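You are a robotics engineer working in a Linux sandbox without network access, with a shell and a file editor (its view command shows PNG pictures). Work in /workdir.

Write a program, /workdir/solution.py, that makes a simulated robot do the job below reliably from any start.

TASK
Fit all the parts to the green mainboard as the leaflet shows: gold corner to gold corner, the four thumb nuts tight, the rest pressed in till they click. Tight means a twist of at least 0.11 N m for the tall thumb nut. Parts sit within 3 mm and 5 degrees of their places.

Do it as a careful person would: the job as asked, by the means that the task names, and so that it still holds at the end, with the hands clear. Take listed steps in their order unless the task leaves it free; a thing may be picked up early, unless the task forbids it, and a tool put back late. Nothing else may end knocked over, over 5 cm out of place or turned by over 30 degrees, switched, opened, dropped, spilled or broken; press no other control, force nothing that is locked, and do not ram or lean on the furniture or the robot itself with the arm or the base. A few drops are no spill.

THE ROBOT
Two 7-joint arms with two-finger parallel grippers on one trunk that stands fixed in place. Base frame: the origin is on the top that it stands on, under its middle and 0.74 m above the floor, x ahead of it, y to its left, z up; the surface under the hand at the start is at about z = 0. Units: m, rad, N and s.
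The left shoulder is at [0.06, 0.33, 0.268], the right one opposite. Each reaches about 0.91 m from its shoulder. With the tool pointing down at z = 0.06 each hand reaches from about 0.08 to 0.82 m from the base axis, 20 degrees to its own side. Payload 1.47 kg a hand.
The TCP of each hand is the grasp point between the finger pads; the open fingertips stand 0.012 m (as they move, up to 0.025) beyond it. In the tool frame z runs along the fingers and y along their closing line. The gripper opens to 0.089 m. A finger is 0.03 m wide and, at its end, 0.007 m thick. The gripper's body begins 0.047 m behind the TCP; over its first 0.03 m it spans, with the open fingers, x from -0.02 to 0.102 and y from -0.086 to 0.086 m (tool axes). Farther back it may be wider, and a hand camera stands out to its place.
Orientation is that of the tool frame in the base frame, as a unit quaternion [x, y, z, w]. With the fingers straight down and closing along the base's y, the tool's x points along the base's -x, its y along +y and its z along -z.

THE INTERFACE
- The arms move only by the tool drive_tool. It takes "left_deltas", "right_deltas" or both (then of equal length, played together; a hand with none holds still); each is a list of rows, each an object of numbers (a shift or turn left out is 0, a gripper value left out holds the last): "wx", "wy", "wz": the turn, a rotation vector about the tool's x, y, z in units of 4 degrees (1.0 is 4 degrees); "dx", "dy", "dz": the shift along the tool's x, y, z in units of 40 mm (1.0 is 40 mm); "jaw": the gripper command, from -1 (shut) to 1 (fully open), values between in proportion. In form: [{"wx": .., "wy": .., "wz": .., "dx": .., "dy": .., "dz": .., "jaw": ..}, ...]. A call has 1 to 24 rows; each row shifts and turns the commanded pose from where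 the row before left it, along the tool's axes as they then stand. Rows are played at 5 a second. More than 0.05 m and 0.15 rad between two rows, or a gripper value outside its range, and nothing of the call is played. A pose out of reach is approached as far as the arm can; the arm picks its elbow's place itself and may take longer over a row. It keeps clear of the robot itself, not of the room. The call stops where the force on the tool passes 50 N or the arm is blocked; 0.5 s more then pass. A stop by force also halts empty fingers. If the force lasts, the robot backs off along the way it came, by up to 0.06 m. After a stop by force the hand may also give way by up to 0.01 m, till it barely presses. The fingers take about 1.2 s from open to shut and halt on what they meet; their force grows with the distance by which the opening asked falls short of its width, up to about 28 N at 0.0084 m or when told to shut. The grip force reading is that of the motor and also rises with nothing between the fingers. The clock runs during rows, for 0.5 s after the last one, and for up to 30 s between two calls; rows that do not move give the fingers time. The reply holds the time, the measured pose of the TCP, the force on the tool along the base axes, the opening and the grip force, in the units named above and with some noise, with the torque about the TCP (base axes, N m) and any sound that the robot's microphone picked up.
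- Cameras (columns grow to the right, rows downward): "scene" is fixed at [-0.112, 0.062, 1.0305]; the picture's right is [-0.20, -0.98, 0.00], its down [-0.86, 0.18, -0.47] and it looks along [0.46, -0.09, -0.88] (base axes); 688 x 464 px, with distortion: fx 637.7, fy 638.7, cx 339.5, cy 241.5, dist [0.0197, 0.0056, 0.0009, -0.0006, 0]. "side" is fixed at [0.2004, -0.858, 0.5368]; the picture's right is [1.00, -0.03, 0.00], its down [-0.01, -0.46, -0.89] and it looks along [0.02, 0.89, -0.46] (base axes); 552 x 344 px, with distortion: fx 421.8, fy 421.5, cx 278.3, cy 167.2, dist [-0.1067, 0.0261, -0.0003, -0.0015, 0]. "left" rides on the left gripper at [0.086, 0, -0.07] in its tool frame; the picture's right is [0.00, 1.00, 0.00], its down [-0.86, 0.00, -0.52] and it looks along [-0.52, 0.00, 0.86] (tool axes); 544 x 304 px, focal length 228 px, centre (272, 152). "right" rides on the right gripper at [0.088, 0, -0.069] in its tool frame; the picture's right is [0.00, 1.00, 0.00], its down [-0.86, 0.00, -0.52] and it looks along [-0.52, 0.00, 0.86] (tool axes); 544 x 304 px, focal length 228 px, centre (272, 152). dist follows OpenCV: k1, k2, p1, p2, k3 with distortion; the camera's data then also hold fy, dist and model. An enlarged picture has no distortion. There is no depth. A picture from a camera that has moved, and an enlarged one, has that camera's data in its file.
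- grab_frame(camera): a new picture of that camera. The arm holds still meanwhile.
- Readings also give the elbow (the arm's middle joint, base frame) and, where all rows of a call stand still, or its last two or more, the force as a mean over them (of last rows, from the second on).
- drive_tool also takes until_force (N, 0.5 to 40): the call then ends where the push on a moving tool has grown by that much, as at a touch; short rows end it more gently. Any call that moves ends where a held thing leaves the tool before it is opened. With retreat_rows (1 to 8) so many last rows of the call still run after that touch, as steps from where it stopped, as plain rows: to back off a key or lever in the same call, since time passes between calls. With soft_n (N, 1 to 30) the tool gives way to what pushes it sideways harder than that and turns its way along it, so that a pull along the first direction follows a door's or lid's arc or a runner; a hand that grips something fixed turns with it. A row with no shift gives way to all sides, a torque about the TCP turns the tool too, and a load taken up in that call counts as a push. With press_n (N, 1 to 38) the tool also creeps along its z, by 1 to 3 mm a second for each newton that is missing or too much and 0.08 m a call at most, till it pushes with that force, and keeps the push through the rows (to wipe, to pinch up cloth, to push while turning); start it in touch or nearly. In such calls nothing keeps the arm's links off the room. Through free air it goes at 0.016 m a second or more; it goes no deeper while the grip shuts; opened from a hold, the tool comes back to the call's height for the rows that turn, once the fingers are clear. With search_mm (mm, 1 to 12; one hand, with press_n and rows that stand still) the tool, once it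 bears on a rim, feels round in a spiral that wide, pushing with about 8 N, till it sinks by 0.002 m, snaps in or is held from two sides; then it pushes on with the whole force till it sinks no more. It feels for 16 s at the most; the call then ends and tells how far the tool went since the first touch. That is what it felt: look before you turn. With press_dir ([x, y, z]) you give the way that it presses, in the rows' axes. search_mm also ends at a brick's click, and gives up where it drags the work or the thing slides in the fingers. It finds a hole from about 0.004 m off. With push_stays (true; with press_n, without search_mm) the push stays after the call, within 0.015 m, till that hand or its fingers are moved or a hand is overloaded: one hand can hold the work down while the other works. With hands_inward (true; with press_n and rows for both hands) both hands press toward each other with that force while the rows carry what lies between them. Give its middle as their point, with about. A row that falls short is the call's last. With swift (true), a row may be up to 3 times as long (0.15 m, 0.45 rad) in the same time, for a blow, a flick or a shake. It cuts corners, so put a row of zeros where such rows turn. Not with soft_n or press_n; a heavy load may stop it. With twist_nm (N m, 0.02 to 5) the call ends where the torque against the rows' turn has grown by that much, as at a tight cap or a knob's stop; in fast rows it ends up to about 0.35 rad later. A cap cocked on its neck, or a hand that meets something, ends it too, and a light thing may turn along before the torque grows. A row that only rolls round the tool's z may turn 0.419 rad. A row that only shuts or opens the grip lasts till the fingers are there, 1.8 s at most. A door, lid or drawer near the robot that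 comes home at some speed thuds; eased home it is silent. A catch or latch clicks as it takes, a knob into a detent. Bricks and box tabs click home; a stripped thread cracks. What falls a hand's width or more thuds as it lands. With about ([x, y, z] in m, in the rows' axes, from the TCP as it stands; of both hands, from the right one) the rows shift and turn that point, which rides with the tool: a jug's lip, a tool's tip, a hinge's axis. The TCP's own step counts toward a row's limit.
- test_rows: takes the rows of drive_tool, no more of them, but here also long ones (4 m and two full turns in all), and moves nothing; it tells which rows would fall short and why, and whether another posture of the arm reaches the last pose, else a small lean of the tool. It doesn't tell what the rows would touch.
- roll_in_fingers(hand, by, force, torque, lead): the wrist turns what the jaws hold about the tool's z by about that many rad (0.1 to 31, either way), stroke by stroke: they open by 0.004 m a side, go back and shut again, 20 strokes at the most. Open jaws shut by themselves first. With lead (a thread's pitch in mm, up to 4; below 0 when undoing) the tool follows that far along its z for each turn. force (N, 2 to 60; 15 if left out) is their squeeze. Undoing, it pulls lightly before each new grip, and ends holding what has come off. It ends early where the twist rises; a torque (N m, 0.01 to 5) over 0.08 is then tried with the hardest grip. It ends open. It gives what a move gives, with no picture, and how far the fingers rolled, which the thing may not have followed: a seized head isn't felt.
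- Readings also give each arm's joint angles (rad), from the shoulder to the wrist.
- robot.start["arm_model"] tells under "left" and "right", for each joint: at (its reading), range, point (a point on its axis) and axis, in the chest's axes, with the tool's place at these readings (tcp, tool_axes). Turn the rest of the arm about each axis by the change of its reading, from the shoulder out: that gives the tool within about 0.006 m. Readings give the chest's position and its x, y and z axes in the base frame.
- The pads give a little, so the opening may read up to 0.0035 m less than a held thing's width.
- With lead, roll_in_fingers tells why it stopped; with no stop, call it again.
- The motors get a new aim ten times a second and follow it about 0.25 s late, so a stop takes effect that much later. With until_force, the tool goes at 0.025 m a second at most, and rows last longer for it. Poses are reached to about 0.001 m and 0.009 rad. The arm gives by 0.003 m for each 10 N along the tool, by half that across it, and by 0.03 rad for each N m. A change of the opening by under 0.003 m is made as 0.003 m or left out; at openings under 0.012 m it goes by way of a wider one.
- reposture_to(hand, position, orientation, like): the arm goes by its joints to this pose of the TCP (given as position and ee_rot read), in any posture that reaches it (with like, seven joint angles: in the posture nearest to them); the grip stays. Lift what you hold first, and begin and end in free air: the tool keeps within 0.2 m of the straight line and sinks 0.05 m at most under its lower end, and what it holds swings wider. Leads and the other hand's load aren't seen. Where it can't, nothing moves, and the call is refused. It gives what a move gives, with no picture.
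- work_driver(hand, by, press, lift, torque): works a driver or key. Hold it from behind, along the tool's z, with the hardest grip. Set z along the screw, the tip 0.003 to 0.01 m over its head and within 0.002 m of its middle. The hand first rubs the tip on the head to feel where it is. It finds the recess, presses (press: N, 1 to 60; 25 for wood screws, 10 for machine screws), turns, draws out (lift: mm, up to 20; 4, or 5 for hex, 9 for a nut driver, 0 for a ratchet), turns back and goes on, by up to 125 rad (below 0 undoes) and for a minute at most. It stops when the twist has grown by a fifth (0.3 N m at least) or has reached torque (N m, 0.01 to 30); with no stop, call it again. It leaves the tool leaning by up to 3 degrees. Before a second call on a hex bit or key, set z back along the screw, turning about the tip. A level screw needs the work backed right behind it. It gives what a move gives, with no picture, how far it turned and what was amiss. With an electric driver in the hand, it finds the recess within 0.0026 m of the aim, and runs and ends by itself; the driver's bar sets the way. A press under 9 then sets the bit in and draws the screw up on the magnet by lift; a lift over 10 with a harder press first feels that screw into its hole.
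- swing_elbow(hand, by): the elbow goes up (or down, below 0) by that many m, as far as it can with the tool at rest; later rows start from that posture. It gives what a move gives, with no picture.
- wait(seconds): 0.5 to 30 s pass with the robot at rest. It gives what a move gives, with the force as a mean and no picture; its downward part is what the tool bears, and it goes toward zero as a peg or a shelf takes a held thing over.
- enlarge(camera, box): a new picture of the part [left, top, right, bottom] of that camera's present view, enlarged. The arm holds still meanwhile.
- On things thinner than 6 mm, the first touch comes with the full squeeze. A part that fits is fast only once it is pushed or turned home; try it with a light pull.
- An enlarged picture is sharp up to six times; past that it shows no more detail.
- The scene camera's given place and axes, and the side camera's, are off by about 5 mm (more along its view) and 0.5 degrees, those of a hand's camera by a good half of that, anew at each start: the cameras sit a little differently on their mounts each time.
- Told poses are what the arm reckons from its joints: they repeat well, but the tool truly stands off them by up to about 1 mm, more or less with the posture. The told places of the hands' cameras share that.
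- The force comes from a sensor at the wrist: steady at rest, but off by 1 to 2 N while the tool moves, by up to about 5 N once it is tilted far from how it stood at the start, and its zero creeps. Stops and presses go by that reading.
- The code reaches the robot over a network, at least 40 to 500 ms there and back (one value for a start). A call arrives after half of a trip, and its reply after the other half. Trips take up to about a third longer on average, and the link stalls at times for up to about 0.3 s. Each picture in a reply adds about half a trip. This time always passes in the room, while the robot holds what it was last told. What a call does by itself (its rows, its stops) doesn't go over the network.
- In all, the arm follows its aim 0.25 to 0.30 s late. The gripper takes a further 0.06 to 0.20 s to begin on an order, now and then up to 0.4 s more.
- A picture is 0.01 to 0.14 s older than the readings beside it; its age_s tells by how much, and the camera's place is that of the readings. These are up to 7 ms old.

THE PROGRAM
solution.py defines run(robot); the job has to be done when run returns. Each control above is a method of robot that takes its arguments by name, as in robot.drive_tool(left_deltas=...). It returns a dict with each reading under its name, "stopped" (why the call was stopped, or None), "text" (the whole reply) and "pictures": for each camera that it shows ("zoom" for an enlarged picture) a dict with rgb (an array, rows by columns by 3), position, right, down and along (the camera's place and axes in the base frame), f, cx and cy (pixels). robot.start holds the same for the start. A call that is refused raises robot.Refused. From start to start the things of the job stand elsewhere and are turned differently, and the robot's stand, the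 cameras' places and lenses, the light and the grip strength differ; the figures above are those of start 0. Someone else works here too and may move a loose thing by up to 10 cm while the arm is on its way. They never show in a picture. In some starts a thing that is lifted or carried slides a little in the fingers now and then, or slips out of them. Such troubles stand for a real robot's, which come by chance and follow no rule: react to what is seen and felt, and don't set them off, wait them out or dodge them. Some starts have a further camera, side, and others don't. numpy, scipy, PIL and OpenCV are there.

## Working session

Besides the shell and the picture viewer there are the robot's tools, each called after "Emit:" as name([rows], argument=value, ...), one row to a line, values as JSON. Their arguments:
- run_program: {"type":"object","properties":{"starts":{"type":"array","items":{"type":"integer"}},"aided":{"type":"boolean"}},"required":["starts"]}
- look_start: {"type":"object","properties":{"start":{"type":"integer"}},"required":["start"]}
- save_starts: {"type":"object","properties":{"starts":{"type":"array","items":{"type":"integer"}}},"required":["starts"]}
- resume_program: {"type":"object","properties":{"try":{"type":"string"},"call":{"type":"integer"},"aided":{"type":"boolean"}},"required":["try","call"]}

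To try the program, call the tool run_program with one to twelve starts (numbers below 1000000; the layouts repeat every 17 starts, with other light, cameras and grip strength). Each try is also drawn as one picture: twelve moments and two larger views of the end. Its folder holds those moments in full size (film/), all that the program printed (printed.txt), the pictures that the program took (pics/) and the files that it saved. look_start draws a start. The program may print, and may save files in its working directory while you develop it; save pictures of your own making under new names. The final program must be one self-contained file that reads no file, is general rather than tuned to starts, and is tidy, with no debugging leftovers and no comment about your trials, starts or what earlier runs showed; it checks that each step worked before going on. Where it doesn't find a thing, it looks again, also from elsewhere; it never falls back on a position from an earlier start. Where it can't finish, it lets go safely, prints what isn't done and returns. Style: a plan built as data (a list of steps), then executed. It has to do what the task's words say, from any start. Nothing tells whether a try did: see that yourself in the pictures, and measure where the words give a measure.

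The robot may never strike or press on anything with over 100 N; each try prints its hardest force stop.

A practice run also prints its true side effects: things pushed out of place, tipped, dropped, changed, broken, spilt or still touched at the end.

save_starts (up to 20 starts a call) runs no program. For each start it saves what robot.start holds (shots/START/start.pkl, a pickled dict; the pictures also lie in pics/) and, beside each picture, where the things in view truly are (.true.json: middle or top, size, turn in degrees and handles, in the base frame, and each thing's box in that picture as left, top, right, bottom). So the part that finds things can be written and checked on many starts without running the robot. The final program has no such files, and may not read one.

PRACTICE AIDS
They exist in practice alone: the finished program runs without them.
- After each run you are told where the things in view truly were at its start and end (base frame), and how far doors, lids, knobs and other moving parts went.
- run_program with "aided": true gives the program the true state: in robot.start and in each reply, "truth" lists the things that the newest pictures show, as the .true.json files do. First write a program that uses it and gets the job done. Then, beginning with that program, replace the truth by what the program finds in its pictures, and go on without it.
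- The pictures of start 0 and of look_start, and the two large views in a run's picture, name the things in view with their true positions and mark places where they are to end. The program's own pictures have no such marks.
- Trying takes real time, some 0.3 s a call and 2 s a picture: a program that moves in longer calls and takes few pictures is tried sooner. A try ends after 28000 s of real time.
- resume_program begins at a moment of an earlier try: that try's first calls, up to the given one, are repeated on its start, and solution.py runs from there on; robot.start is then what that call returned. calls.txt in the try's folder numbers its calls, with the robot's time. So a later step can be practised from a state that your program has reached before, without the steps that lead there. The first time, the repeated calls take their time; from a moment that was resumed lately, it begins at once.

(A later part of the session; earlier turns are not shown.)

```bash
cd /workdir; cat src/80_handling.py; cat src/62_survey.py
```

```text
# ---------------------------------------------------------------------------
# Picking parts up, handing them over and putting them down
# ---------------------------------------------------------------------------

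def frame_size(kind):
    return max(85.0, 1.5 * kind.shape.radius + 30)


def clarity(shape, T, views, others):
    """How well the pictures bear out what they show of a shape, which the fingers may half hide."""
    edges, colours, seen = judge(shape, T, views, others)
    return edges * np.sqrt(colours) * min(1.0, seen / 0.25)


def confirm(hand, part):
    """Take a last look at the part before reaching for it."""
    shape, others = part.kind.shape, hand.bench.things([part])
    view = photograph(hand.bench, hand, part.centre, frame_size(part.kind))
    T = fit(shape, part.pose, [view], (0.8, 0.8, 0.3, 1, 1, 1), (1.5, 1.0, 0.6, 0.4), others)
    change = apply(T, shape.centre) - part.centre
    say('CONFIRM', f'{clarity(shape, T, [view], others):.2f}', np.array(judge(shape, T, [view], others)), change)  # DEV
    if judge(shape, T, [view], others)[2] > 0.25:
        if clarity(shape, T, [view], others) < (FAIR if part.kind.twins else PLAUSIBLE) or length(change) > 3:
            hand.bench.lose(part)
            raise Setback(f"the {part.kind.name} is no longer as it was seen")
        part.pose = shift(*change[:2]) @ part.pose


def close_on(hand, part, grasp):
    """Slide the open fingers round the part and take it.

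    If it is only to be moved, any firm hold will do. If it has been missed before, so will
    a hold from where a touch has stopped the fingers just short.
    """
    T, least, casual = part.pose @ grasp.G, grasp.approach.least, len(grasp.sites) == 1
    there = hand.advance(T)
    if not there and part.misses and part is not hand.other.held and distance(hand.pose, T) < 10:
        hand.slide(hand.pose @ shift(z=-0.5))
        there = True
    if there:
        hand.set_opening(0)
        if (0.6 * least if casual else least - 3.5) < hand.width < grasp.span + 2.5 + 5 * casual:
            x, _, z = (inverse(hand.pose) @ T)[:3, 3]
            hand.held, hand.hold, hand.setbacks = part, shift(x, 0, z) @ inverse(grasp.G), 0
            hand.span = hand.width if casual else grasp.span
            return
    part.misses += part is not hand.other.held
    hand.let_go(grasp.openings[0])
    raise Setback(f"the fingers did not get round the {part.kind.name}")


def pick_up(grasp):
    hand, site = grasp.hand, grasp.sites[0]
    part, hover = site.parts[0], site.T @ grasp.G @ shift(z=-STANDOFF)
    hand.set_opening(grasp.openings[0])
    hand.enter(hover, grasp.joints[0], -hover[:3, 2])
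    hand.advance(hover)
    confirm(hand, part)
    close_on(hand, part, grasp)
    hand.slide(shift(z=14) @ hand.aim, step=3.0, rest=0)
    open_above = all(gap(shape, shift(z=z) @ T, site.fixed) > 0.5 for z in (15, 35, 55)
                     for shape, T in ((gripper(grasp.span), hand.pose), (part.kind.body, part.pose)))
    hand.withdraw(30, Z if open_above else None)


def spun(part, T, views, others):
    """The pose T of a round part, spun as a picture from below shows its plug, or else as it was."""
    below = [view for view in views if unit(apply(inverse(T), view.eye))[2] < -0.4]
    model = part.pose
    if part.kind is BEEPER and below:
        model = max((fit(BEEPER_PLUG, P, below, (0.6, 0.6, 0.6, 1, 1, 8), (1.0, 0.6, 0.4, 0.3), others, P)
                     for P in (T @ turn(Z, angle) for angle in range(-90, 90, 12))),
                    key=lambda P: clarity(BEEPER_PLUG, P, below, others))
    R = T[:3, :3].T @ model[:3, :3]
    return T @ turn(Z, np.degrees(np.arctan2(R[1, 0] - R[0, 1], R[0, 0] + R[1, 1])))


def inspect(hand, views, thorough):
    """Tell from the pictures how the hand holds its part."""
    part, others, rng = hand.held, hand.bench.things([hand.held]), hand.bench.rng
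    shape, pivot = part.kind.shape, hand.pose @ shift(z=tip(hand.span) - 6)
    play, clear = (2.2, 0.8, 2.2, 2, 6, 3), partial(clarity, shape, views=views, others=others)
    T = fit(shape, part.pose, views, play, (2.0, 1.3, 0.8, 0.5), others, pivot)
    first = clear(T)  # DEV
    if thorough or clear(T) < SURE:
        T = polish(shape, T, views, others, rng, play, pivot=pivot)[1]
    if clear(T) < SURE:
        T = polish(shape, T, views, others, rng, (6, 0.8, 6, 2, 18, 8), 40, pivot)[1]
    if thorough:
        twins = [polish(shape, fit(shape, T @ twin, views, play, others=others, pivot=pivot), views,
                        others, rng, play, pivot=pivot)[1] for twin in part.kind.twins]
        if twins: say('TWINS', f'{clear(T):.2f}', np.array([clear(P) for P in twins]))  # DEV
        T = max([T] + twins, key=lambda P: clear(P) + 0.06 * (P is T))
    T = fit(shape, T, views, play, (0.6, 0.4, 0.35), others, pivot, 400)
    if part.kind in (NUT, BEEPER):
        T = spun(part, T, views, others)
    say('INSPECT', f'{first:.2f} {clear(T):.2f}', [np.array(judge(shape, T, [v], others)) for v in views], 'moved', apply(inverse(pivot) @ T @ inverse(part.pose), pivot[:3, 3]), np.degrees(pivot[:3, :3].T @ rotvec(T[:3, :3] @ part.pose[:3, :3].T)), bf(T), NN[0])  # DEV
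    if clear(T) < PLAUSIBLE:
        raise Setback(f"the {part.kind.name} cannot be made out in the fingers")
    part.pose, hand.hold = T, inverse(hand.pose) @ T


def both_views(bench, part):
    return [photograph(bench, hand, part.centre, frame_size(part.kind)) for hand in bench.hands]


def meeting(giver, G):
    """Where to hold the part for the other hand to come to G: its pose M, and both arms' postures."""
    bench, taker, own = giver.bench, giver.other, inverse(giver.hold)
    across = unit(own[:3, 2] - G[:3, 2]) * (1 if giver.side == "left" else -1)
    level = Rotation.align_vectors([-Y], [across])[0].as_matrix()
    tool = taker.tool_balls

    def meeting_at(x, y, z, yaw, roll):
        R = rotation(Z, yaw) @ rotation(Y, roll) @ level
        M = pose(R, (x, y, z)) @ shift(*-giver.held.kind.body.centre)
        over_board = TRAY.distance(apply(inverse(bench.board), (x, y, 20))) < 30
        cost = (sum((lean(M @ P) / 70) ** 2 for P in (own, G)) + abs(yaw) / 150 + abs(y) / 500
                + z / 300 + 0.8 * over_board + 0.3 * bench.rng.random())
        yield cost
        first = giver.posture(M @ own, partner=taker.shoulder, room=CLEARANCE)
        yield cost + first[1] / 2 if first else np.inf
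        T, partner = M @ G, giver.balls(first[0])
        second = taker.posture(T, None, tool, giver.balls(first[0], NO_TOOL), CLEARANCE)
        gate = second and taker.gate(T @ shift(z=-STANDOFF), second[0], -T[:3, 2], tool, partner)
        cost += (first[1] + second[1]) / 2 if gate else np.inf
        for effort, extra in ((0, 0.0), (30, 0.5)):
            yield cost + extra
            if giver.route(first[0], effort, taker.shoulder) and taker.route(gate[1], effort, partner):
                yield SimpleNamespace(cost=cost + extra, M=M, giver=first[0], taker=second[0])

    best = choose(itertools.starmap(meeting_at, itertools.product(
        (260, 360), (-220, -110, 0, 110, 220), (150, 230), (-30, 0, 30), range(0, 360, 30))), 7.0)
    if best is None:
        raise Setback("the hands cannot meet")
    say('MEET', f'{best.cost:.1f}', bf(best.M))  # DEV
    return best


def present(giver, G, opening):
    """Hold the part out, and have the other hand look at it from short of the pose G."""
    taker, part = giver.other, giver.held
    with suppress(Setback):
        taker.stand_by()
    taker.set_opening(opening)
    place = meeting(giver, G)
    giver.enter(place.M @ inverse(giver.hold), place.giver, Z)
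    hover = part.pose @ G @ shift(z=-STANDOFF)
    taker.enter(hover, place.taker, -hover[:3, 2])
    inspect(giver, both_views(giver.bench, part), True)


def show_plug(hand):
    """Let the other hand's camera see from below which way the held part's plug runs."""
    x = unit(hand.hold[0, :3] * [1, 1, 0])
    present(hand, pose(np.stack([x, np.cross(Z, x), Z], 1), -25 * Z), 60.0)
    hand.other.stand_by()


def hand_over(giver, step, grasp):
    """Pass the part to the other hand."""
    bench, taker, part = giver.bench, giver.other, giver.held
    present(giver, grasp.G, grasp.openings[0])
    grasp = choose([grasping(taker, grasp.approach, seating_costs(grasp.approach, step),
                             [Sharing(inverse(giver.hold), giver.span), grasp.sites[1]])])
    if grasp is None:
        raise Setback(f"the {part.kind.name} has shifted in the fingers")
    taker.adjust(part.pose @ grasp.G @ shift(z=-35))
    inspect(giver, both_views(bench, part), False)
    close_on(taker, part, grasp)
    giver.let_go(opening_for(giver.span, 5))
    giver.stand_by()


def put_down(hand):
    """Lay the part down on a free and level patch of the bench, if possible within both hands' reach."""
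    bench, part = hand.bench, hand.held
    body, things = part.kind.body, bench.obstacles([part])
    upright = hand.pose if lean(hand.pose) < 55 else turn(X, 180)
    disc = lattice(*[np.linspace(-1, 1, 9)] * 2) * (body.radius + 40)

    def laying(spot, level, yaw, cost):
        yield cost
        T = pose(rotation(Z, yaw) @ upright[:3, :3])
        points = np.vstack([apply(T @ hand.hold, body.wire), apply(T, fingers(hand.span).wire)])
        T[:3, 3] = spot - np.r_[apply(T @ hand.hold, body.centre)[:2], points[:, 2].min() - level - 1]
        above = shift(z=5) @ T
        room = min(gap(body, above @ hand.hold, things, 5.0),
                   gap(gripper(hand.span + 16), above, things, 5.0))
        yield cost + 5 - room if room > 2 else np.inf
        found = hand.posture(shift(z=30) @ T, partner=hand.other.shoulder)
        cost += 5 - room + found[1] if found else np.inf
        yield cost
        second = hand.other.posture(shift(z=30) @ T @ turn(Z, 90), None, NO_TOOL, hand.shoulder)
        yield SimpleNamespace(cost=cost + (second[1] if second else 2), T=T, joints=found[0])

    options = []
    for spot in apply(bench.board, lattice(np.arange(-280, 456, 35), np.arange(-230, 111, 34), [0])):
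        level, points = bench.level(spot), spot + np.c_[disc, 0 * disc[:, 0]]
        if spot[0] > 150 and level < 20:
            blocked = nearness(points + (level + 6) * Z, things, 5.0) < 5
            edge = MAT.distance(apply(inverse(bench.board), points + 5 * Z)) * (level > 0) > 0
            weight = 1 / (length(disc) + 15) ** 2
            cost = (10 * weight @ (blocked | edge) / weight.sum() + abs(spot[1]) / 400
                    + part.moves * bench.rng.random())
            options += [laying(spot, level, yaw, cost + abs(yaw) / 400) for yaw in range(-135, 181, 45)]
    best = choose(options)
    if best is None:
        raise Setback(f"no place to put the {part.kind.name} down")
    say('LAY', f'{best.cost:.1f}', bf(best.T))  # DEV
    hand.enter(shift(z=30) @ best.T, best.joints, Z)
    hand.advance(shift(z=12) @ best.T)
    hand.advance(shift(z=-8) @ best.T, step=2.0, until_force=3.0)
    part.moves += 1
    hand.let_go(opening_for(hand.span, 8))


def fetch(bench, step):
    """Find a part for the step and pick it up; one that has got onto the board comes first."""
    if bench.traces or not bench.loose(step.kind):
        search(bench, lambda: bench.missing(step.kind) == 0)
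    parts = sorted(bench.loose(step.kind), key=lambda p: distance(p.pose, seats(bench, step)[0]))
    if not parts:
        raise Setback(f"the {step.kind.name} is not to be found")
    parts = [p for p in parts if bench.level(p.centre) == PCB_TOP][:1] or parts
    grasp = len(parts) > 1 and plan_pick(bench, parts, step)
    part = grasp.sites[0].parts[0] if grasp else parts[bench.rng.integers(len(parts))]
    hand = grasp.hand if grasp else nearer_hand(bench, part.centre)
    hand.other.stand_by()
    examine(hand, part)
    if in_socket(bench, part, step) and not part.astray:
        part.step = step
        return
    grasp = plan_pick(bench, [part], step)
    if grasp is None:
        part.misses += 1
        raise Setback(f"the fingers cannot get at the {part.kind.name}")
    say('PICK', grasp.hand.side, f'c{grasp.cost:.1f}', [type(s).__name__ for s in grasp.sites], f'tilt {lean(part.pose @ grasp.G):.0f}/{lean(grasp.G):.0f}', grasp.span, grasp.openings, apply(grasp.G, [0, 0, tip(grasp.span)]))  # DEV
    pick_up(grasp)
    if grasp.approach.askew:
        put_down(grasp.hand)
        raise Setback(f"the {part.kind.name} had to be moved to a place with more room")
# ---------------------------------------------------------------------------
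# Finding the board, and squaring the cameras up with it
# ---------------------------------------------------------------------------

def board_from_above(view):
    """The pose of the board in a picture of the whole bench, or None."""
    chart = Chart(view, (330, 0, PCB_TOP), 520, 3.0)
    _, T = chart.search(BOARD, [shift(330) @ turn(Z, a) for a in range(0, 360, 4)], detail=200)[0]
    T = fit(BOARD, T, [view], (10, 10, 0.01, 0.01, 0.01, 3), (4, 3, 2, 1.5), most=600)
    edges, colours, seen = judge(BOARD, T, [view])
    return T if edges > 0.4 and colours > 0.35 and seen > 0.8 else None


def leaflet_from_above(view, board):
    """The pose of the leaflet that stands behind the board, or None.

    It is told by its lower half, as something overhead may hide the rest.
    """
    chart = Chart(view, apply(board, (0, 260, 120)), 330, 3.0).cover([(MAT, board)])
    stances = [board @ shift(0, 190) @ turn(Z, a) @ LEAFLET_LEAN for a in range(-20, 21, 2)]
    lower, fits = copy(view), []
    lower.admits = lambda points: points[:, 2] < 130
    for (_, T), nearer in itertools.product(chart.search(LEAFLET, stances, 2, detail=160)[:12], (0, 10)):
        foot = view.cast(T[:3, 3], 0) - nearer * board[:3, 1]
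        fits.append(fit(LEAFLET, pose(T[:3, :3], foot), [lower], (10, 10, 0.1, 0.7, 0.1, 3),
                        (4, 3, 2, 1.5), pivot=pose(board[:3, :3], foot)))
    best = max(fits, key=lambda T: judge(LEAFLET, T, [lower])[0])
    return best if judge(LEAFLET, best, [lower])[0] > 0.5 else None


def looked_at(view, z):
    return view.cast(view.eye + view.T[:3, :3] @ np.r_[(view.size / 2 - view.c) / view.f, 1], z)


def board_in(view, guess, near):
    """The pose of the board as one picture has it; near tells that the guess is close."""
    point = looked_at(view, PCB_TOP)
    if not near:
        guess = Chart(view, point, 130, 1.5).search(BOARD, [guess], detail=500)[0][1]
    return fit(BOARD, guess, [view], (4, 4, 6, 0.6, 0.6, 0.6),
               (3, 2, 1.2, 0.8, 0.5, 0.3)[2 * near:], pivot=pose(None, point), most=900)


def square_up(shots, board):
    """From each hand's pictures of the board: its camera's error, its bias, and the board's pose."""
    def unpack(x):
        return ([(step_pose(v[:6]), v[6:]) for v in x[:18].reshape(2, 9)],
                board @ step_pose([x[18], x[19], 0, 0, 0, x[20]]))

    def correction(x, k, view):
        error, bias = unpack(x)[0][k]
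        return shift(*bias) @ view.T @ error @ inverse(view.T)

    def misses(x):
        rows = [x[:18] / np.tile([3, 3, 3, 0.008, 0.008, 0.008, 0.6, 0.6, 0.45], 2)]
        for (k, view), T, point in zip(views, seen, points):
            D = correction(x, k, view) @ T @ inverse(unpack(x)[1])
            rows.append(np.r_[(apply(D, point) - point) / 0.3, rotvec(D[:3, :3]) / 0.002])
        return np.concatenate(rows)

    views = [(k, view) for k, own in enumerate(shots) for view in own]
    points = [looked_at(view, PCB_TOP) for _, view in views]
    x = np.zeros(21)
    for near in (False, True, True):
        seen = [board_in(view, inverse(correction(x, k, view)) @ unpack(x)[1], near) for k, view in views]
        x = least_squares(misses, x, loss="soft_l1", x_scale="jac").x
    say('CAL', np.sqrt((misses(x)[18:].reshape(-1,6)**2).mean(0))*[.3,.3,.3,.115,.115,.115], x[6:9], x[15:18], x[:3], x[9:12])  # DEV
    if np.median(np.abs(misses(x))) > 1.5:
        raise Setback("the hand cameras' pictures of the board do not agree")
    return unpack(x)


def get_bearings(bench):
    """Find the board and what stands round it, and square all the cameras up with the board."""
    for hand in bench.hands:
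        hand.slide(shift(z=max(400 - hand.pose[2, 3], 0)) @ hand.aim, step=30, rest=0)
    bench.fixtures = [(TRUNK, np.eye(4)), (UNSEEN, np.eye(4))]
    for place in range(len(WAITING_PLACES)):
        for hand in bench.hands:
            hand.stand_by(first=place)
        above = photograph(bench, None)
        board = board_from_above(above)
        leaflet = None if board is None else leaflet_from_above(above, board)
        if leaflet is not None:
            break
    if board is None:
        raise Setback("the mainboard is not to be seen")
    behind = (LEAFLET_ROOM, board) if leaflet is None else (LEAFLET, leaflet)
    bench.furnish(board, behind)
    bench.fixtures.append((PARTS_ROOM, board))
    shots = [[], []]
    for hand, views in zip(bench.hands, shots):
        for size, slant, x, y in ((250, 15, 0, 0), (130, 40, 30, -20), (130, 25, 0, 50),
                                  (130, 40, 30, -20), (130, 25, 0, 0)):
            views.append(look(hand, apply(board, [(x, y, 65)]), size, views, slant))
        hand.stand_by()
    errors, true_board = square_up(shots, board)
    for hand, (error, bias) in zip(bench.hands, errors):
        hand.camera_error, hand.bias = hand.camera_error @ error, hand.bias + bias
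        hand.aim = shift(*bias) @ hand.aim
    closer = photograph(bench, None, apply(board, (0, 0, PCB_TOP)), 260)
    amend = true_board @ inverse(
        fit(BOARD, board, [above, closer], (5, 5, 10, 0.6, 0.6, 0.6), (2, 1.2, 0.8, 0.5), most=900))
    bench.camera_error = bench.camera_error @ inverse(above.T) @ amend @ above.T
    above.T = amend @ above.T
    leaflet = leaflet_from_above(above, true_board)
    bench.furnish(true_board, behind if leaflet is None else (LEAFLET, leaflet))
```

```bash
cd /workdir; cat src/64_finding.py
```

```text
# ---------------------------------------------------------------------------
# Finding the parts
# ---------------------------------------------------------------------------

NEAR_SPOTS = [(x, y) for x in (-300, -100, 100, 300) for y in (-120, 100)]
FAR_SPOTS = [(x, y) for x in (-500, -300, -100, 100, 300, 500) for y in (-300, -120, 100, 300)
             if (x, y) not in NEAR_SPOTS]
HIGHEST_REST = 90.0
CERTAIN, SURE, FAIR, PLAUSIBLE = 0.47, 0.38, 0.31, 0.25


def best_sighting(bench, kind, charts, doubtful):
    """The merit and the pose of the likeliest part of this kind on the charts."""
    shape, others = kind.shape, bench.things(doubtful)
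    places = [(score, T, chart) for chart in charts
              if (chart.layer(kind.colour) > 0).sum() * chart.pitch ** 2 > 0.04 * shape.radius ** 2
              for score, T in chart.search(shape, shift(*chart.centre[:2], 10) @ kind.stances(False), 3)]
    tried, best, excerpt = [], (0.0, None), lru_cache(3)(Chart.excerpt)
    for _, T, chart in sorted(places, key=lambda place: -place[0]):
        centre, view = apply(T, shape.centre), chart.view
        if len(tried) == 28:
            break
        if sum(length(centre - p) < 12 for p in tried) >= 4 or bench.fooled(kind, centre):
            continue
        tried.append(centre)
        T = shift(*view.cast(centre, centre[2] - 10 + bench.level(centre)) - centre) @ T
        T = fit(shape, T, [view], (3, 3, 1, 12, 12, 6), (2.5, 1.5, 1.0, 0.6), most=120)
        T = raised(bench, kind, T, view)
        if not impossible(bench, kind, T, [p for p in bench.parts if p not in doubtful]):
            view = excerpt(chart)
            score = merit(shape, T, [view], others) * Tracing(view, shape, T, others, 300).balance(T)
            best = max(best, (score, T), key=lambda item: item[0])
    return best


def clash(kind, T, part):
    """Whether a part of this kind at T would take the room of the known part."""
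    points = apply(inverse(part.pose) @ T, kind.body.balls[:, :3])
    return (part.kind.body.distance(points) < 2).mean() > 0.3


def sunk(bench, kind, T):
    """How deep a part of this kind at T would be in the bench or the mat."""
    wire = apply(inverse(bench.board) @ T, kind.body.wire)
    on_mat = MAT.distance(wire * [1, 1, 0] + 5 * Z) < -3
    return max((MAT.high[2] * on_mat - wire[:, 2]).max(), 0)


def raised(bench, kind, T, view):
    """The pose T, moved toward the camera till the part is out of the bench and the mat."""
    sight = unit(view.eye - apply(T, kind.shape.centre))
    return shift(*sight / max(sight[2], 0.5) * sunk(bench, kind, T)) @ T


def impossible(bench, kind, T, parts):
    """Whether a part of this kind at T would be in the board, a holder or one of the parts."""
    local = inverse(bench.board) @ T
    wire, inside = apply(local, kind.body.wire), apply(local, kind.body.balls[:, :3])
    return (TRAY.distance(wire).min() < -2.5 or (BOARD.distance(inside) < 0).mean() > 0.3
            or HOLDERS.distance(apply(local, kind.body.centre)) < 1
            or any(clash(kind, T, part) for part in parts))


def backdrop(bench, on_board, doubtful):
    """The known things whose colours and edges must not be taken for those of a missing part."""
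    shapes = [COMPONENTS] if on_board else [BOARD, TRAY]
    shapes += [PEDESTAL] * (bench.missing(PROCESSOR) == 0)
    return ([(LEAFLET_RIM if shape is LEAFLET else shape, T) for shape, T in bench.things(doubtful)
             if shape not in (BOARD, TRAY, MAT, PEDESTAL, HOLDERS)]
            + [(shape, bench.board) for shape in shapes])


def scan(bench, views, least, on_board=False):
    """Add those of the missing parts that the pictures show at least so clearly.

    Grey parts are told by their edges alone, so the edges of the mat and its holders are left out.
    A part may be found where one of a kind that is harder to tell was thought to be. As the
    beeper is much like a nut's head, only the very clear nuts come before it.
    """
    @lru_cache(1)
    def charts(pitch, grey):
        known = [(shape, bench.board) for shape in (MAT, TRAY, HOLDERS) if grey]
        return [Chart(view, looked_at(view, 20), 170, pitch, known) for view in views]

    for rank, kind in enumerate([*KINDS, NUT]):
        while bench.missing(kind) > 0:
            doubtful = [part for part in bench.loose() if part.kind in KINDS[rank + 1:]]
            things, grey = backdrop(bench, on_board, doubtful), kind.colour in ("metal", "white")
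            covered = [chart.cover(things) for chart in charts(kind.pitch, grey)]
            score, T = best_sighting(bench, kind, covered, doubtful)
            say('SIGHT', kind.name, f'{score:.2f}', '' if T is None else bf(T))  # DEV
            if score < (CERTAIN if KINDS[rank:] == [NUT, BEEPER] else least):
                break
            new = Part(kind, T)
            ousted = [part for part in doubtful if clash(part.kind, part.pose, new)]
            bench.parts = [part for part in bench.parts if part not in ousted] + [new]


def survey(bench, spots=NEAR_SPOTS):
    """Look from above: forget the parts that have gone, and add those that are missing."""
    for hand in bench.hands:
        hand.stand_by()
    views = [photograph(bench, None, apply(bench.board, (*at, 10)), 300) for at in spots]
    for part in bench.loose():
        shape, others = part.kind.shape, bench.things([part])
        view = max(views, key=lambda v: judge(shape, part.pose, [v], others)[2])
        T = fit(shape, part.pose, [view], (2, 2, 1, 3, 3, 3), others=others)
        if judge(shape, T, [view], others)[2] > 0.6 and merit(shape, T, [view], others) < PLAUSIBLE:
            bench.parts.remove(part)
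    scan(bench, views, SURE)
    return views


def sweep(bench, spots, done, on_board=False, views=None):
    """Look over these spots with the hands' cameras, till done says that it is enough."""
    for at in spots:
        if done():
            break
        point = apply(bench.board, (*at, 20))
        hand = nearer_hand(bench, point)
        with suppress(Setback):
            hand.other.stand_by()
            view = look(hand, point + 50 * np.array([X, Y, -X, -Y]), 200, slant=12)
            scan(bench, [view], SURE, on_board)
            if views is not None:
                views.append(view)


def nearer_hand(bench, point):
    return bench.hands[int(point[1] < 0)]


def overview(bench):
    """A picture of the whole bench, and which of its pixels show neither an arm nor a known part."""
    for hand in bench.hands:
        hand.stand_by()
    view = photograph(bench, None)
    free = np.ones(view.rgb.shape[:2], np.uint8)
    for part in bench.parts:
        corners = view.project(apply(part.pose, part.kind.body.wire))
        cv2.fillConvexPoly(free, cv2.convexHull(corners.round().astype(np.int32)), 0)
    for hand in bench.hands:
        for centre, radius in zip(*hand.balls(hand.joints)):
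            pixel = view.project(centre).astype(int).tolist()
            cv2.circle(free, pixel, int(1.2 * radius * view.scale(centre)), 0, -1)
    return view, cv2.erode(free, SQUARE, iterations=2) > 0


def changes(before, after):
    """The patches in which two overviews differ by more than a soft shadow, as arrays of pixels."""
    old, new = (cv2.GaussianBlur(view.rgb, (0, 0), 0.7) for view, _ in (before, after))
    exposure = np.median((old + 1.0) / (new + 1.0), (0, 1))
    new = np.clip(new * exposure + 0.5, 0, 255).astype(np.uint8)
    change = new - np.clip(new, cv2.erode(old, SQUARE), cv2.dilate(old, SQUARE)).astype(np.int16)
    change = np.clip(change + 128, 0, 255).astype(np.uint8)
    changed = (cv2.absdiff(change, cv2.medianBlur(change, 61)).max(-1) > 9) & before[1] & after[1]
    count, labels = cv2.connectedComponents(cv2.dilate(changed.astype(np.uint8), SQUARE, iterations=2))
    sizes = np.bincount(labels[changed], minlength=count)
    return [np.argwhere(changed & (labels == k)) for k in np.flatnonzero(sizes > 12)]


def surface_at(bench, view, pixel):
    """The point of the bench, or of a known thing on it, that the picture shows at this pixel."""
    ahead = view.eye + view.T[:3, :3] @ np.r_[(pixel - view.c) / view.f, 1]
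    points = np.array([view.cast(ahead, z) for z in range(150, 0, -4)])
    return points[np.r_[np.flatnonzero(nearness(points, bench.things(), 5.0) < 4), -1][0]]


def follow_changes(bench, kind, trace):
    """Take a lost part to be where the bench looks other than before, and likest to that part."""
    view, _ = now = overview(bench)
    size = np.mean(np.prod(kind.shape.extent) / kind.shape.extent)
    best = (0.15 + 0.1 * sum(k is kind for k, _ in bench.mirages), None)
    for patch in changes(bench.overview, now):
        point = surface_at(bench, view, patch.mean(0)[::-1]) + 4 * Z
        share = len(patch) / view.scale(point) ** 2 / size
        colour = min(0.25 + 2 * likeness(view.hsv[tuple(patch.T)], kind.colour).mean(), 1)
        score = colour * min(share / 0.5, 1, 2 / share) / (1 + length(point - trace) / 400)
        say('CHANGE', kind.name, f'{score:.2f} {share:.2f} {colour:.2f}', bf(pose(None, point)))  # DEV
        if point[2] < HIGHEST_REST and not bench.fooled(kind, point):
            best = max(best, (score, point), key=lambda item: item[0])
    if best[1] is not None:
        T = kind.stances(False)[0]
        bench.parts.append(Part(kind, shift(*best[1] - apply(T, kind.shape.centre)) @ T))


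def search(bench, done):
    """Look for missing parts, ever wider and closer, till done says that it is enough."""
    traces, bench.traces = bench.traces, []
    sweep(bench, [apply(inverse(bench.board), point)[:2] for _, point in traces], done, on_board=True)
    for kind, point in traces:
        if bench.overview and bench.missing(kind) > 0:
            follow_changes(bench, kind, point)
    if done():
        return
    views = survey(bench)

    def hidden_share(at):
        points = apply(bench.board, lattice(range(-90, 91, 30), range(-60, 61, 30), [10]) + (*at, 0))
        return 1 - np.any([view.shows(points, [(KEEP_OUT, np.eye(4))]) for view in views], 0).mean()

    spots = sorted(((x, y) for x in (300, 150, 0, -150, -300) for y in (-160, -20, 120)),
                   key=lambda at: -hidden_share(at))
    for stage in (lambda: sweep(bench, [at for at in spots if hidden_share(at) > 0.1], done, views=views),
                  lambda: scan(bench, views, FAIR), lambda: scan(bench, views, SURE, True),
                  lambda: sweep(bench, spots, done, on_board=True), lambda: scan(bench, views, PLAUSIBLE),
                  lambda: survey(bench, FAR_SPOTS), lambda: sweep(bench, FAR_SPOTS, done)):
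        if not done():
            stage()
    if not done():
        bench.traces, bench.mirages = (bench.mirages + traces)[:3], []


def meeting_point(views, points):
    """Where the two lines of sight through the points come closest, and by how much they miss."""
    a, b = (unit(point - view.eye) for view, point in zip(views, points))
    between, cosine = views[1].eye - views[0].eye, a @ b
    near = views[0].eye + a * (between @ (a - cosine * b)) / (1 - cosine ** 2)
    far = views[1].eye + b * (between @ (cosine * a - b)) / (1 - cosine ** 2)
    return (near + far) / 2, np.linalg.norm(near - far)


def guesses(part, views, wide):
    """Poses near the part's own that two pictures suggest, the best first; if wide, at any tilt."""
    kind, centre = part.kind, part.centre
    charts = [Chart(view, centre, kind.shape.radius + 30, 0.85 * kind.pitch) for view in views[:2]]
    found = []
    for T in [*kind.stances(True), *map(pose, Rotation.random(1500, len(views)).as_matrix()[:1500 * wide])]:
        T = shift(*centre - apply(T, kind.shape.centre)) @ T
        for (first, A), (second, B) in itertools.product(*(
                chart.places(kind.shape, T, 1 + (kind in (NUT, MEMORY)), 60) for chart in charts)):
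            point, miss = meeting_point(views[:2], [apply(P, kind.shape.centre) for P in (A, B)])
            score = first + second - 0.025 * miss - 0.004 * np.linalg.norm(point - centre)
            found.append((score, shift(*point - centre) @ T))
    return [T for _, T in sorted(found, key=lambda item: -item[0])]


def colour_guesses(part, views, rng, count=3000):
    """Poses at any tilt near the part's own that put its colours where the pictures have them.

    In each round the best tenth of the poses live on, with copies that are jolted ever less.
    """
    shape = part.kind.shape
    points, names, normals = (column[:150] for column in shape.skin)
    colours = sorted(set(names))
    maps = [cv2.GaussianBlur(np.dstack([likeness(view.hsv, colour) for colour in colours]), (0, 0),
                             view.scale(part.centre)) for view in views]
    which = (names[:, None] == colours) * 1.0
    R, at = Rotation.random(count, len(views)), part.centre + rng.normal(0, 12, (count, 3))
    for jolt in np.geomspace(1, 0.15, 9):
        turned = R.as_matrix().swapaxes(1, 2)
        P, good, whole = (points - shape.centre) @ turned + at[:, None], 0.3, 1.0
        for view, layers in zip(views, maps):
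            facing = np.maximum(dot(normals @ turned, unit(view.eye - P)), 0)
            seen = sample(layers, view.project(P)).reshape(count, -1, len(colours))
            good, whole = good + (seen * which * facing[..., None]).sum(1), whole + facing @ which
        best = np.argsort(0.004 * length(at - part.centre) - np.log(good / whole).mean(1))
        best = np.tile(best[:count // 10], 10)
        noise = jolt * rng.normal(size=(2, count, 3)) * (np.arange(count) >= count // 10)[:, None]
        R, at = Rotation.from_rotvec(0.2 * noise[0]) * R[best], at[best] + 8 * noise[1]
    return [pose(R[i].as_matrix(), at[i]) @ shift(*-shape.centre) for i in range(count // 10)]


def polish(shape, T, views, others, rng, spread=(2.2, 2.2, 2.2, 4, 4, 4), patience=14, pivot=None):
    """Jolt a fitted pose out of false rests, such as one fin further on; its merit and pose."""
    best, left = (merit(shape, T, views, others), T), patience
    pivot = T @ shift(*shape.centre) if pivot is None else pivot
    reaches = (2.5, 1.5, 0.8, 0.5)[max(spread[:3]) < 4:]
    while left:
        v = 1.5 * rng.normal(size=6) * spread * np.repeat([1, np.pi / 180], 3) * (rng.random(6) < 0.45)
        jolted = pivot @ step_pose(v) @ inverse(pivot) @ best[1]
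        T = fit(shape, jolted, views, spread, reaches, others, pivot, 120)
        back = apply(T, shape.wire[::9]) - apply(best[1], shape.wire[::9])
        score = merit(shape, T, views, others) if np.abs(back).max() > 0.5 else 0
        left = patience if score > best[0] + 0.01 else left - 1
        best = max(best, (score, T), key=lambda item: item[0])
    return best


def marked_way(kind, T, views, others):
    """Of the poses that look like T, the one that has the kind's coloured mark where it is seen."""
    if kind.guises == 1:
        return T
    mark = Shape(kind.solids[-1:])

    def agreement(P):
        points = [apply(P, mark.patches(apply(inverse(P), view.eye), 40)[0]) for view in views]
        seen = np.concatenate([view.looks(p, mark.colour[0])[view.shows(p, others)]
                               for view, p in zip(views, points)])
        return (seen.sum() + 1) / (len(seen) + 3)

    return max((T @ turn(Z, 360 * k / kind.guises) for k in range(kind.guises)), key=agreement)


def pinpoint(bench, part, views, settled=(), enough=1.0, wide=False):
    """Set the part's pose as the pictures have it, and tell how well they bear it out.

    It cannot be where a settled part is. A first fit that is good enough ends the search.
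    A holder hides the beeper's plug, but keeps it square with the board.
    """
    kind, others = part.kind, bench.things([part])

    def rated(T):
        moved = length(apply(T, kind.shape.centre) - part.centre)
        likely = min(1.0, 1.1 - moved / 100) * np.clip(1.25 - sunk(bench, kind, T) / 10, 0, 1)
        if impossible(bench, kind, T, settled):
            return 0.0, T
        return merit(kind.shape, T, views, others) * likely, T

    def tried(T):
        reaches = (2.5, 2, 1.3, 0.8, 0.5)
        return rated(fit(kind.shape, T, views, (3, 3, 3, 10, 10, 10), reaches, others, most=120))

    def distinct(poses, most):
        kept = []
        for T in poses:
            if len(kept) < most and not any(clash(kind, T, p) for p in settled) and all(
                    angle_between(T, S) > 14 or distance(T, S) > 8 for S in kept):
                kept.append(T)
        return kept

    results = [tried(part.pose)]
    if results[0][0] < enough:
        starts = distinct(guesses(part, views, wide)[:150], 14)
        if len(views) > 2:
            starts += distinct(colour_guesses(part, views, bench.rng), 5)
        results = sorted(results + [tried(T) for T in starts], key=lambda result: -result[0])
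    rivals = [T for score, T in results if score >= 0.85 * results[0][0]]
    rivals = rivals[:1] + [T for T in rivals if T[:3, 2] @ rivals[0][:3, 2] < 0.9][:2]
    results += [rated(polish(kind.shape, T, views, others, bench.rng)[1]) for T in rivals]
    best = max(results, key=lambda result: result[0])[1]
    seconds = [best @ twin for twin in (*kind.twins, *[turn(Z, 180)] * (kind.symmetry == 1))]
    seconds += [raised(bench, kind, best, view) for view in views if sunk(bench, kind, best) > 2.5]
    results += [rated(polish(kind.shape, tried(T)[1], views, others, bench.rng)[1]) for T in seconds]
    score, T = max(results, key=lambda result: result[0])
    say('PIN', kind.name, np.array([r[0] for r in results[:6]]), f'-> {score:.2f}', bf(T))  # DEV
    if score > kind.least:
        local = inverse(bench.board) @ T
        if kind is BEEPER and local[2, 2] > 0.9 and HOLDERS.distance(local[:3, 3]) < 2:
            T = T @ turn(Z, -np.degrees(np.arctan2(local[1, 0], local[0, 0])))
        part.pose = fit(kind.shape, marked_way(kind, T, views, others), views, (1, 1, 1, 4, 4, 4),
                        (0.6, 0.4, 0.35), others, most=400)
    return score


def examine(hand, part):
    """Take a close look at a loose part and at those next to it.

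    The more often the fingers have missed it, the clearer it has to be seen.
    """
    bench, views, score = hand.bench, [], 0.0
    size, least = 2 * part.kind.shape.radius + 70, part.kind.least + 0.04 * part.misses
    for slant in (20, 35, 45, 30):
        target = apply(part.pose, shuffled(part.kind.body.wire)[:30])
        try:
            views.insert(0, look(hand, target, size, views, slant, [part]))
        except Setback:
            part.misses += 1
            if part.misses > 2:
                bench.lose(part, mirage=True)
            raise
        if len(views) > 1:
            score = pinpoint(bench, part, views, enough=0.62 if len(views) > 2 else 1.0,
                             wide=len(views) > 2 and score < CERTAIN)
        if len(views) > 2 and not least - 0.08 < score < least + 0.13:
            break
    if score <= least:
        bench.lose(part, mirage=True)
        raise Setback(f"the {part.kind.name} is not where it was seen")
    settled = [part]
    for other in bench.loose():
        if other is not part and gap(other.kind.body, other.pose, [(part.kind.body, part.pose)], 35) < 35:
            if judge(other.kind.shape, other.pose, views, bench.things([other]))[2] > 0.4:
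                if pinpoint(bench, other, views, settled, enough=0.5) > other.kind.least:
                    settled.append(other)
```

```bash
cd /workdir; cat lg.sh; S=1 W=190 ./lg.sh 028_110 7 12 | head -90; grep -n "would meet" runs/028_start110/log.txt | head -20 | cut -c1-420
```

```text
#!/bin/bash
# lg.sh run_start from [to]   compact log between step marks; S=1: only events
sed -n "/===== $2 /,/===== ${3:-end} /p" /workdir/runs/${1%_*}_start${1#*_}/log.txt | sed 's/ q \[[^]]*\]//; s/  */ /g; s/\[ /[/g; s/ \]/]/g; s/array//g; s/stopped in row [0-9]* ([a-z]* hand)://; s/|[0-9]*\]/]/; s/INSPECT \([0-9. ]*\) \[.*moved/INSP \1/; s/ e \[[^]]*\] [0-9.]* F/ F/; s/\.\([] ]\)/\1/g; s/PIN \([a-z ]*\) \[[^]]*\]/PIN \1/' | grep -v -e ' VIEW ' -e ANCHOR | if [ -n "$S" ]; then grep -v '^\[[0-9]*\]  *[lr] .*w[0-9.]* $'; else cat; fi | cut -c1-${W:-170}
[389] ===== 7 clock 389.2 pic 75 call 216
[399] PIN thumb nut -> 0.57 [288.9 -172.2 3.9] r[98.2 19.5 119.6]
[404] PIN thumb nut -> 0.51 [288.4 -172.4 4.9] r[100.6 19.9 119.1]
[404] PICK left c9.6 ['Site', 'Sharing'] tilt 56/135 11.0 [18.0, 21.0] [8.5 2.28 16.8]
[419] CONFIRM 0.58 [0.59 0.99 1] [-0.44 -0.03 -0.07]
[422]  l [278.3 -166 33.8] F [-1.1 0.6 -0.2] w17.9 left hand out of reach, approached as far as the arm can: row 14 (row 14: the arm would meet the robot's body; short by 0.004 m and 0.0 rad
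[425] SETBACK the fingers did not get round the thumb nut 80
[434] PIN thumb nut -> 0.56 [289 -172.1 4.1] r[98.9 18.3 120.7]
[440] PIN thumb nut -> 0.49 [288.5 -172.2 4.9] r[101.6 17.5 121.3]
[446] PIN thumb nut -> 0.48 [288.5 -172.1 5.3] r[-102.6 26.8 -124.7]
[446] PICK right c10.0 ['Site', 'Sharing'] tilt 54/135 11.0 [15.0, 21.0] [6.67 -3.85 14]
[459] CONFIRM 0.58 [0.58 0.99 1] [-0.31 0.42 0]
[462]  r [276.5 -169.3 33.6] F [-0.1 -0.6 -0.6] w14.4 right hand out of reach, approached as far as the arm can: row 14 (row 14: the arm would meet the robot's body; short by 0.004 m and 0.0
[468] SETBACK the fingers did not get round the thumb nut 85
[477] PIN thumb nut -> 0.54 [288.9 -172.2 4.2] r[112.6 -6 138.5]
[482] PIN thumb nut -> 0.49 [288.7 -172.3 4.5] r[-67.6 58.3 -86.4]
[489] PIN thumb nut -> 0.49 [288.5 -172.3 4.9] r[-66 60.3 -83.3]
[489] PICK left c10.7 ['Site', 'Sharing'] tilt 56/135 11.0 [18.0, 21.0] [0 -8.8 14]
[503] CONFIRM 0.61 [0.61 0.99 1] [-0.51 -0.1 -0.11]
[506]  l [276.4 -167.4 32.9] F [-1 0.4 -0.3] w17.9 left hand out of reach, approached as far as the arm can: row 14 (row 14: the arm would meet the robot's body; short by 0.004 m and 0.0 rad
[512] SETBACK the fingers did not get round the thumb nut 90
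[522] PIN thumb nut -> 0.56 [288.8 -172 4.4] r[110.6 -2.7 136.3]
[528] PIN thumb nut -> 0.51 [288.4 -172 4.9] r[112.6 -3.6 136]
[534] PIN thumb nut -> 0.49 [288.7 -172 4.8] r[107.7 6.4 129.5]
[534] PICK right c11.7 ['Site', 'Sharing'] tilt 57/135 11.0 [18.0, 21.0] [8.8 -0 16.8]
[544] CONFIRM 0.57 [0.57 0.99 1] [-0.22 0.14 -0.05]
[547]  r [277.2 -165.5 34] F [0.2 -0.2 -0.7] w17.9 right hand out of reach, approached as far as the arm can: row 14 (row 14: the arm would meet the robot's body; short by 0.004 m and 0.0 ra
[553] SETBACK the fingers did not get round the thumb nut 95
[561] PIN thumb nut -> 0.56 [289 -172.1 4] r[105.2 9.3 127.3]
[568] PIN thumb nut -> 0.49 [288.6 -172.3 5.4] r[108.6 8.2 127.6]
[574] PIN thumb nut -> 0.50 [288.6 -172.2 4.9] r[101.7 17.7 120.8]
[574] SETBACK the thumb nut is not where it was seen 99
[582] SIGHT thumb nut 0.37 [287.8 -170.8 7.1] r[-113.9 -7.4 -125.3]
[582] SIGHT thumb nut 0.37 [287.8 -170.8 7.1] r[-113.9 -7.4 -125.3]
[586] SIGHT thumb nut 0.25 [322.4 59.6 16.5] r[-40.6 -69.5 -43.6]
[586] SIGHT thumb nut 0.22 [205.5 82.7 16.9] r[-112.3 13.3 -136.3]
[595] SIGHT thumb nut 0.21 [173.3 -84.6 15] r[-94.9 7.5 -149]
[595] SIGHT thumb nut 0.21 [173.3 -84.6 15] r[-94.9 7.5 -149]
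[599] SIGHT thumb nut 0.28 [-470.5 -336.3 6.7] r[-116.3 -17.8 -131.7]
[599] SIGHT thumb nut 0.28 [-470.5 -336.3 6.7] r[-116.3 -17.8 -131.7]
[604] SIGHT thumb nut 0.31 [325.8 -165 8.4] r[-2.5 -86.7 -5.4]
[604] SIGHT thumb nut 0.31 [325.8 -165 8.4] r[-2.5 -86.7 -5.4]
[609] SIGHT thumb nut 0.16 [222.3 -83.8 18.4] r[3.2 -83.6 -1.8]
[609] SIGHT thumb nut 0.16 [222.3 -83.8 18.4] r[3.2 -83.6 -1.8]
[617] SIGHT thumb nut 0.12 [145 -59.9 21.3] r[70.9 -70 69]
[617] SIGHT thumb nut 0.12 [145 -59.9 21.3] r[70.9 -70 69]
[617] SIGHT thumb nut 0.31 [325.8 -165 8.4] r[-2.5 -86.7 -5.4]
[617] SIGHT thumb nut 0.31 [325.8 -165 8.4] r[-2.5 -86.7 -5.4]
[632] PIN thumb nut -> 0.55 [288.3 -171.9 5.6] r[99.8 22.5 115.5]
[635] PIN thumb nut -> 0.49 [288.5 -171.9 5.1] r[93.4 29.4 109.1]
[635] PICK left c8.5 ['Site', 'Sharing'] tilt 55/135 11.0 [18.0, 21.0] [6.67 3.85 16.8]
[647] CONFIRM 0.56 [0.56 0.99 1] [-0.65 -0.01 -0.13]
[651]  l [277.3 -165.9 34.8] F [-1.3 0.8 -0.3] w17.9 left hand out of reach, approached as far as the arm can: row 13 (row 13: the arm would meet the robot's body; short by 0.003 m and 0.0 r
[654] SETBACK the fingers did not get round the thumb nut 118
[663] PIN thumb nut -> 0.54 [288.9 -172 4.1] r[-101.2 25.3 -127.7]
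[669] PIN thumb nut -> 0.49 [288.4 -172.1 5] r[-100.9 28.1 -123.6]
[675] PIN thumb nut -> 0.49 [288.6 -172.1 5.8] r[103.4 18.1 119.4]
[675] PICK left c10.0 ['Site', 'Sharing'] tilt 55/135 11.0 [18.0, 21.0] [8.5 2.28 14]
[688] CONFIRM 0.54 [0.54 0.99 1] [-0.55 0.15 -0.03]
[691]  l [277.1 -167.2 34.4] F [-1.3 0.4 -0.7] w17.9 left hand out of reach, approached as far as the arm can: row 14 (row 14: the arm would meet the robot's body; short by 0.004 m and 0.0 r
[697] SETBACK the fingers did not get round the thumb nut 123
[706] PIN thumb nut -> 0.57 [289.3 -172.5 3.9] r[100 17.1 122.5]
[711] PIN thumb nut -> 0.50 [289.2 -172.5 5.3] r[102.8 19.4 118.1]
[717] PIN thumb nut -> 0.49 [288.9 -172.1 5.9] r[106 15.8 119.3]
[717] PICK left c10.5 ['Site', 'Sharing'] tilt 53/135 11.0 [15.0, 21.0] [7.44 1.99 14]
[730] CONFIRM 0.59 [0.59 0.99 1] [-0.58 0.57 -0.03]
[734]  l [277.4 -167.9 34.3] F [-1.5 0.3 -0.3] w14.8 left hand out of reach, approached as far as the arm can: row 14 (row 14: the arm would meet the robot's body; short by 0.004 m and 0.0 r
[740] SETBACK the fingers did not get round the thumb nut 128
[744] ===== 7 clock 744.2 pic 128 call 397
[749] PIN thumb nut -> 0.54 [289.2 -172.4 4] r[101.4 15.2 123.5]
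[755] PIN thumb nut -> 0.48 [288.5 -172.4 4.7] r[112.5 -2.9 136]
[761] PIN thumb nut -> 0.48 [289 -172.2 5.9] r[102.6 21.6 114.4]
[761] PICK left c12.0 ['Site', 'Sharing'] tilt 54/135 11.0 [18.0, 21.0] [8.5 2.28 16.8]
[775] CONFIRM 0.62 [0.62 0.99 1] [-0.29 0.7 0.01]
[779]  l [281 -164.8 35] F [-1.5 0.3 -0.5] w17.9 left hand out of reach, approached as far as the arm can: row 14 (row 14: the arm would meet the robot's body; short by 0.004 m and 0.0 rad)
[784] SETBACK the fingers did not get round the thumb nut 134
[795] PIN thumb nut -> 0.47 [287.7 -171.8 5.7] r[-113.7 13.2 -133.7]
[801] PIN thumb nut -> 0.51 [288.3 -172.1 5.3] r[-114.8 9.1 -136.7]
[805] PIN thumb nut -> 0.50 [288.4 -172 5.3] r[104.2 15.6 122.2]
[805] SETBACK the thumb nut is not where it was seen 138
[812] SIGHT thumb nut 0.35 [317.3 -170.6 7.7] r[-5.8 -85.4 -12.8]
[812] SIGHT thumb nut 0.35 [317.3 -170.6 7.7] r[-5.8 -85.4 -12.8]
[814] CHANGE thumb nut 0.71 0.47 1.00 [289.4 -287.5 66] r[-0 0 90]
[827] PIN thumb nut -> 0.24 [293.5 -293.4 31.2] r[2.9 -4.9 135.4]
[841] PIN thumb nut -> 0.15 [248.6 -272.8 76.4] r[64.9 72.5 67.6]
[841] SETBACK the thumb nut is not where it was seen 143
[864] SIGHT thumb nut 0.41 [297.4 -170.1 1] r[10.8 6.2 89.9]
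[864] SIGHT thumb nut 0.41 [297.4 -170.1 1] r[10.8 6.2 89.9]
[870] PIN thumb nut -> 0.51 [288.6 -172.4 4.9] r[98.4 24.3 114.7]
[876] PIN thumb nut -> 0.49 [288.5 -172.4 4.8] r[-113.4 9.7 -136.8]
277:[422|86]    . l [ 278.3 -166.    33.8] e [-5.2  1.4  3.3] 0.2 F [-1.1  0.6 -0.2] w17.9 q [ 1.3  0.6  0.1  2.   2.3  0.5 -2.5]  left hand out of reach, approached as far as the arm can: row 14 (row 14: the arm would meet the robot's body; short by 0.004 m and 0.0 rad)
300:[462|98]    . r [ 276.5 -169.3   33.6] e [-4.   0.4  3.4] 0.2 F [-0.1 -0.6 -0.6] w14.4 q [ 1.7  0.1 -0.6  2.8 -0.2  1.2  2.9]  right hand out of reach, approached as far as the arm can: row 14 (row 14: the arm would meet the robot's body; short by 0.004 m and 0.0 rad)
327:[506|109]    . l [ 276.4 -167.4   32.9] e [-4.   0.9  2.9] 0.3 F [-1.   0.4 -0.3] w17.9 q [ 1.4  0.6 -0.1  2.1  2.4  0.6 -2.5]  left hand out of reach, approached as far as the arm can: row 14 (row 14: the arm would meet the robot's body; short by 0.004 m and 0.0 rad)
353:[547|117]    . r [ 277.2 -165.5   34. ] e [-6.   1.4  3.8] 0.2 F [ 0.2 -0.2 -0.7] w17.9 q [ 1.4  0.2 -0.4  2.7 -0.2  1.2  2.8]  right hand out of reach, approached as far as the arm can: row 14 (row 14: the arm would meet the robot's body; short by 0.004 m and 0.0 rad)
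423:[651|151]    . l [ 277.3 -165.9   34.8] e [-6.6  2.   4.4] 0.2 F [-1.3  0.8 -0.3] w17.9 q [ 1.3  0.6  0.1  2.   2.3  0.5 -2.5]  left hand out of reach, approached as far as the arm can: row 13 (row 13: the arm would meet the robot's body; short by 0.003 m and 0.0 rad)
448:[691|161]    . l [ 277.1 -167.2   34.4] e [-4.   0.9  3.5] 0.2 F [-1.3  0.4 -0.7] w17.9 q [ 1.4  0.6 -0.   2.   2.4  0.5 -2.5]  left hand out of reach, approached as far as the arm can: row 14 (row 14: the arm would meet the robot's body; short by 0.004 m and 0.0 rad)
475:[734|171]    . l [ 277.4 -167.9   34.3] e [-4.4  1.4  3.7] 0.1 F [-1.5  0.3 -0.3] w14.8 q [ 1.5  0.6 -0.1  2.   2.4  0.5 -2.5]  left hand out of reach, approached as far as the arm can: row 14 (row 14: the arm would meet the robot's body; short by 0.004 m and 0.0 rad)
503:[779|182]    . l [ 281.  -164.8   35. ] e [-3.7  1.3  3.7] 0.3 F [-1.5  0.3 -0.5] w17.9 q [ 1.3  0.6  0.   2.   2.2  0.5 -2.3]  left hand out of reach, approached as far as the arm can: row 14 (row 14: the arm would meet the robot's body; short by 0.004 m and 0.0 rad)
573:[892|215]    . l [ 276.8 -166.9   33.3] e [-3.9  1.5  3.1] 0.2 F [-1.5  0.6 -0.6] w17.9 q [ 1.4  0.6 -0.1  2.   2.4  0.5 -2.5]  left hand out of reach, approached as far as the arm can: row 14 (row 14: the arm would meet the robot's body; short by 0.004 m and 0.0 rad)
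598:[930|225]    . l [ 279.7 -164.7   35.4] e [-4.9  2.   3.9] 0.1 F [-1.7  0.9 -0.3] w17.9 q [ 1.3  0.6  0.   2.   2.3  0.5 -2.4]  left hand out of reach, approached as far as the arm can: row 14 (row 14: the arm would meet the robot's body; short by 0.004 m and 0.0 rad)
625:[972|234]    . l [ 275.8 -167.4   33.4] e [-5.1  1.6  3.6] 0.2 F [-1.7  0.8 -0.6] w17.9 q [ 1.4  0.6 -0.1  2.   2.4  0.5 -2.5]  left hand out of reach, approached as far as the arm can: row 14 (row 14: the arm would meet the robot's body; short by 0.004 m and 0.0 rad)
```

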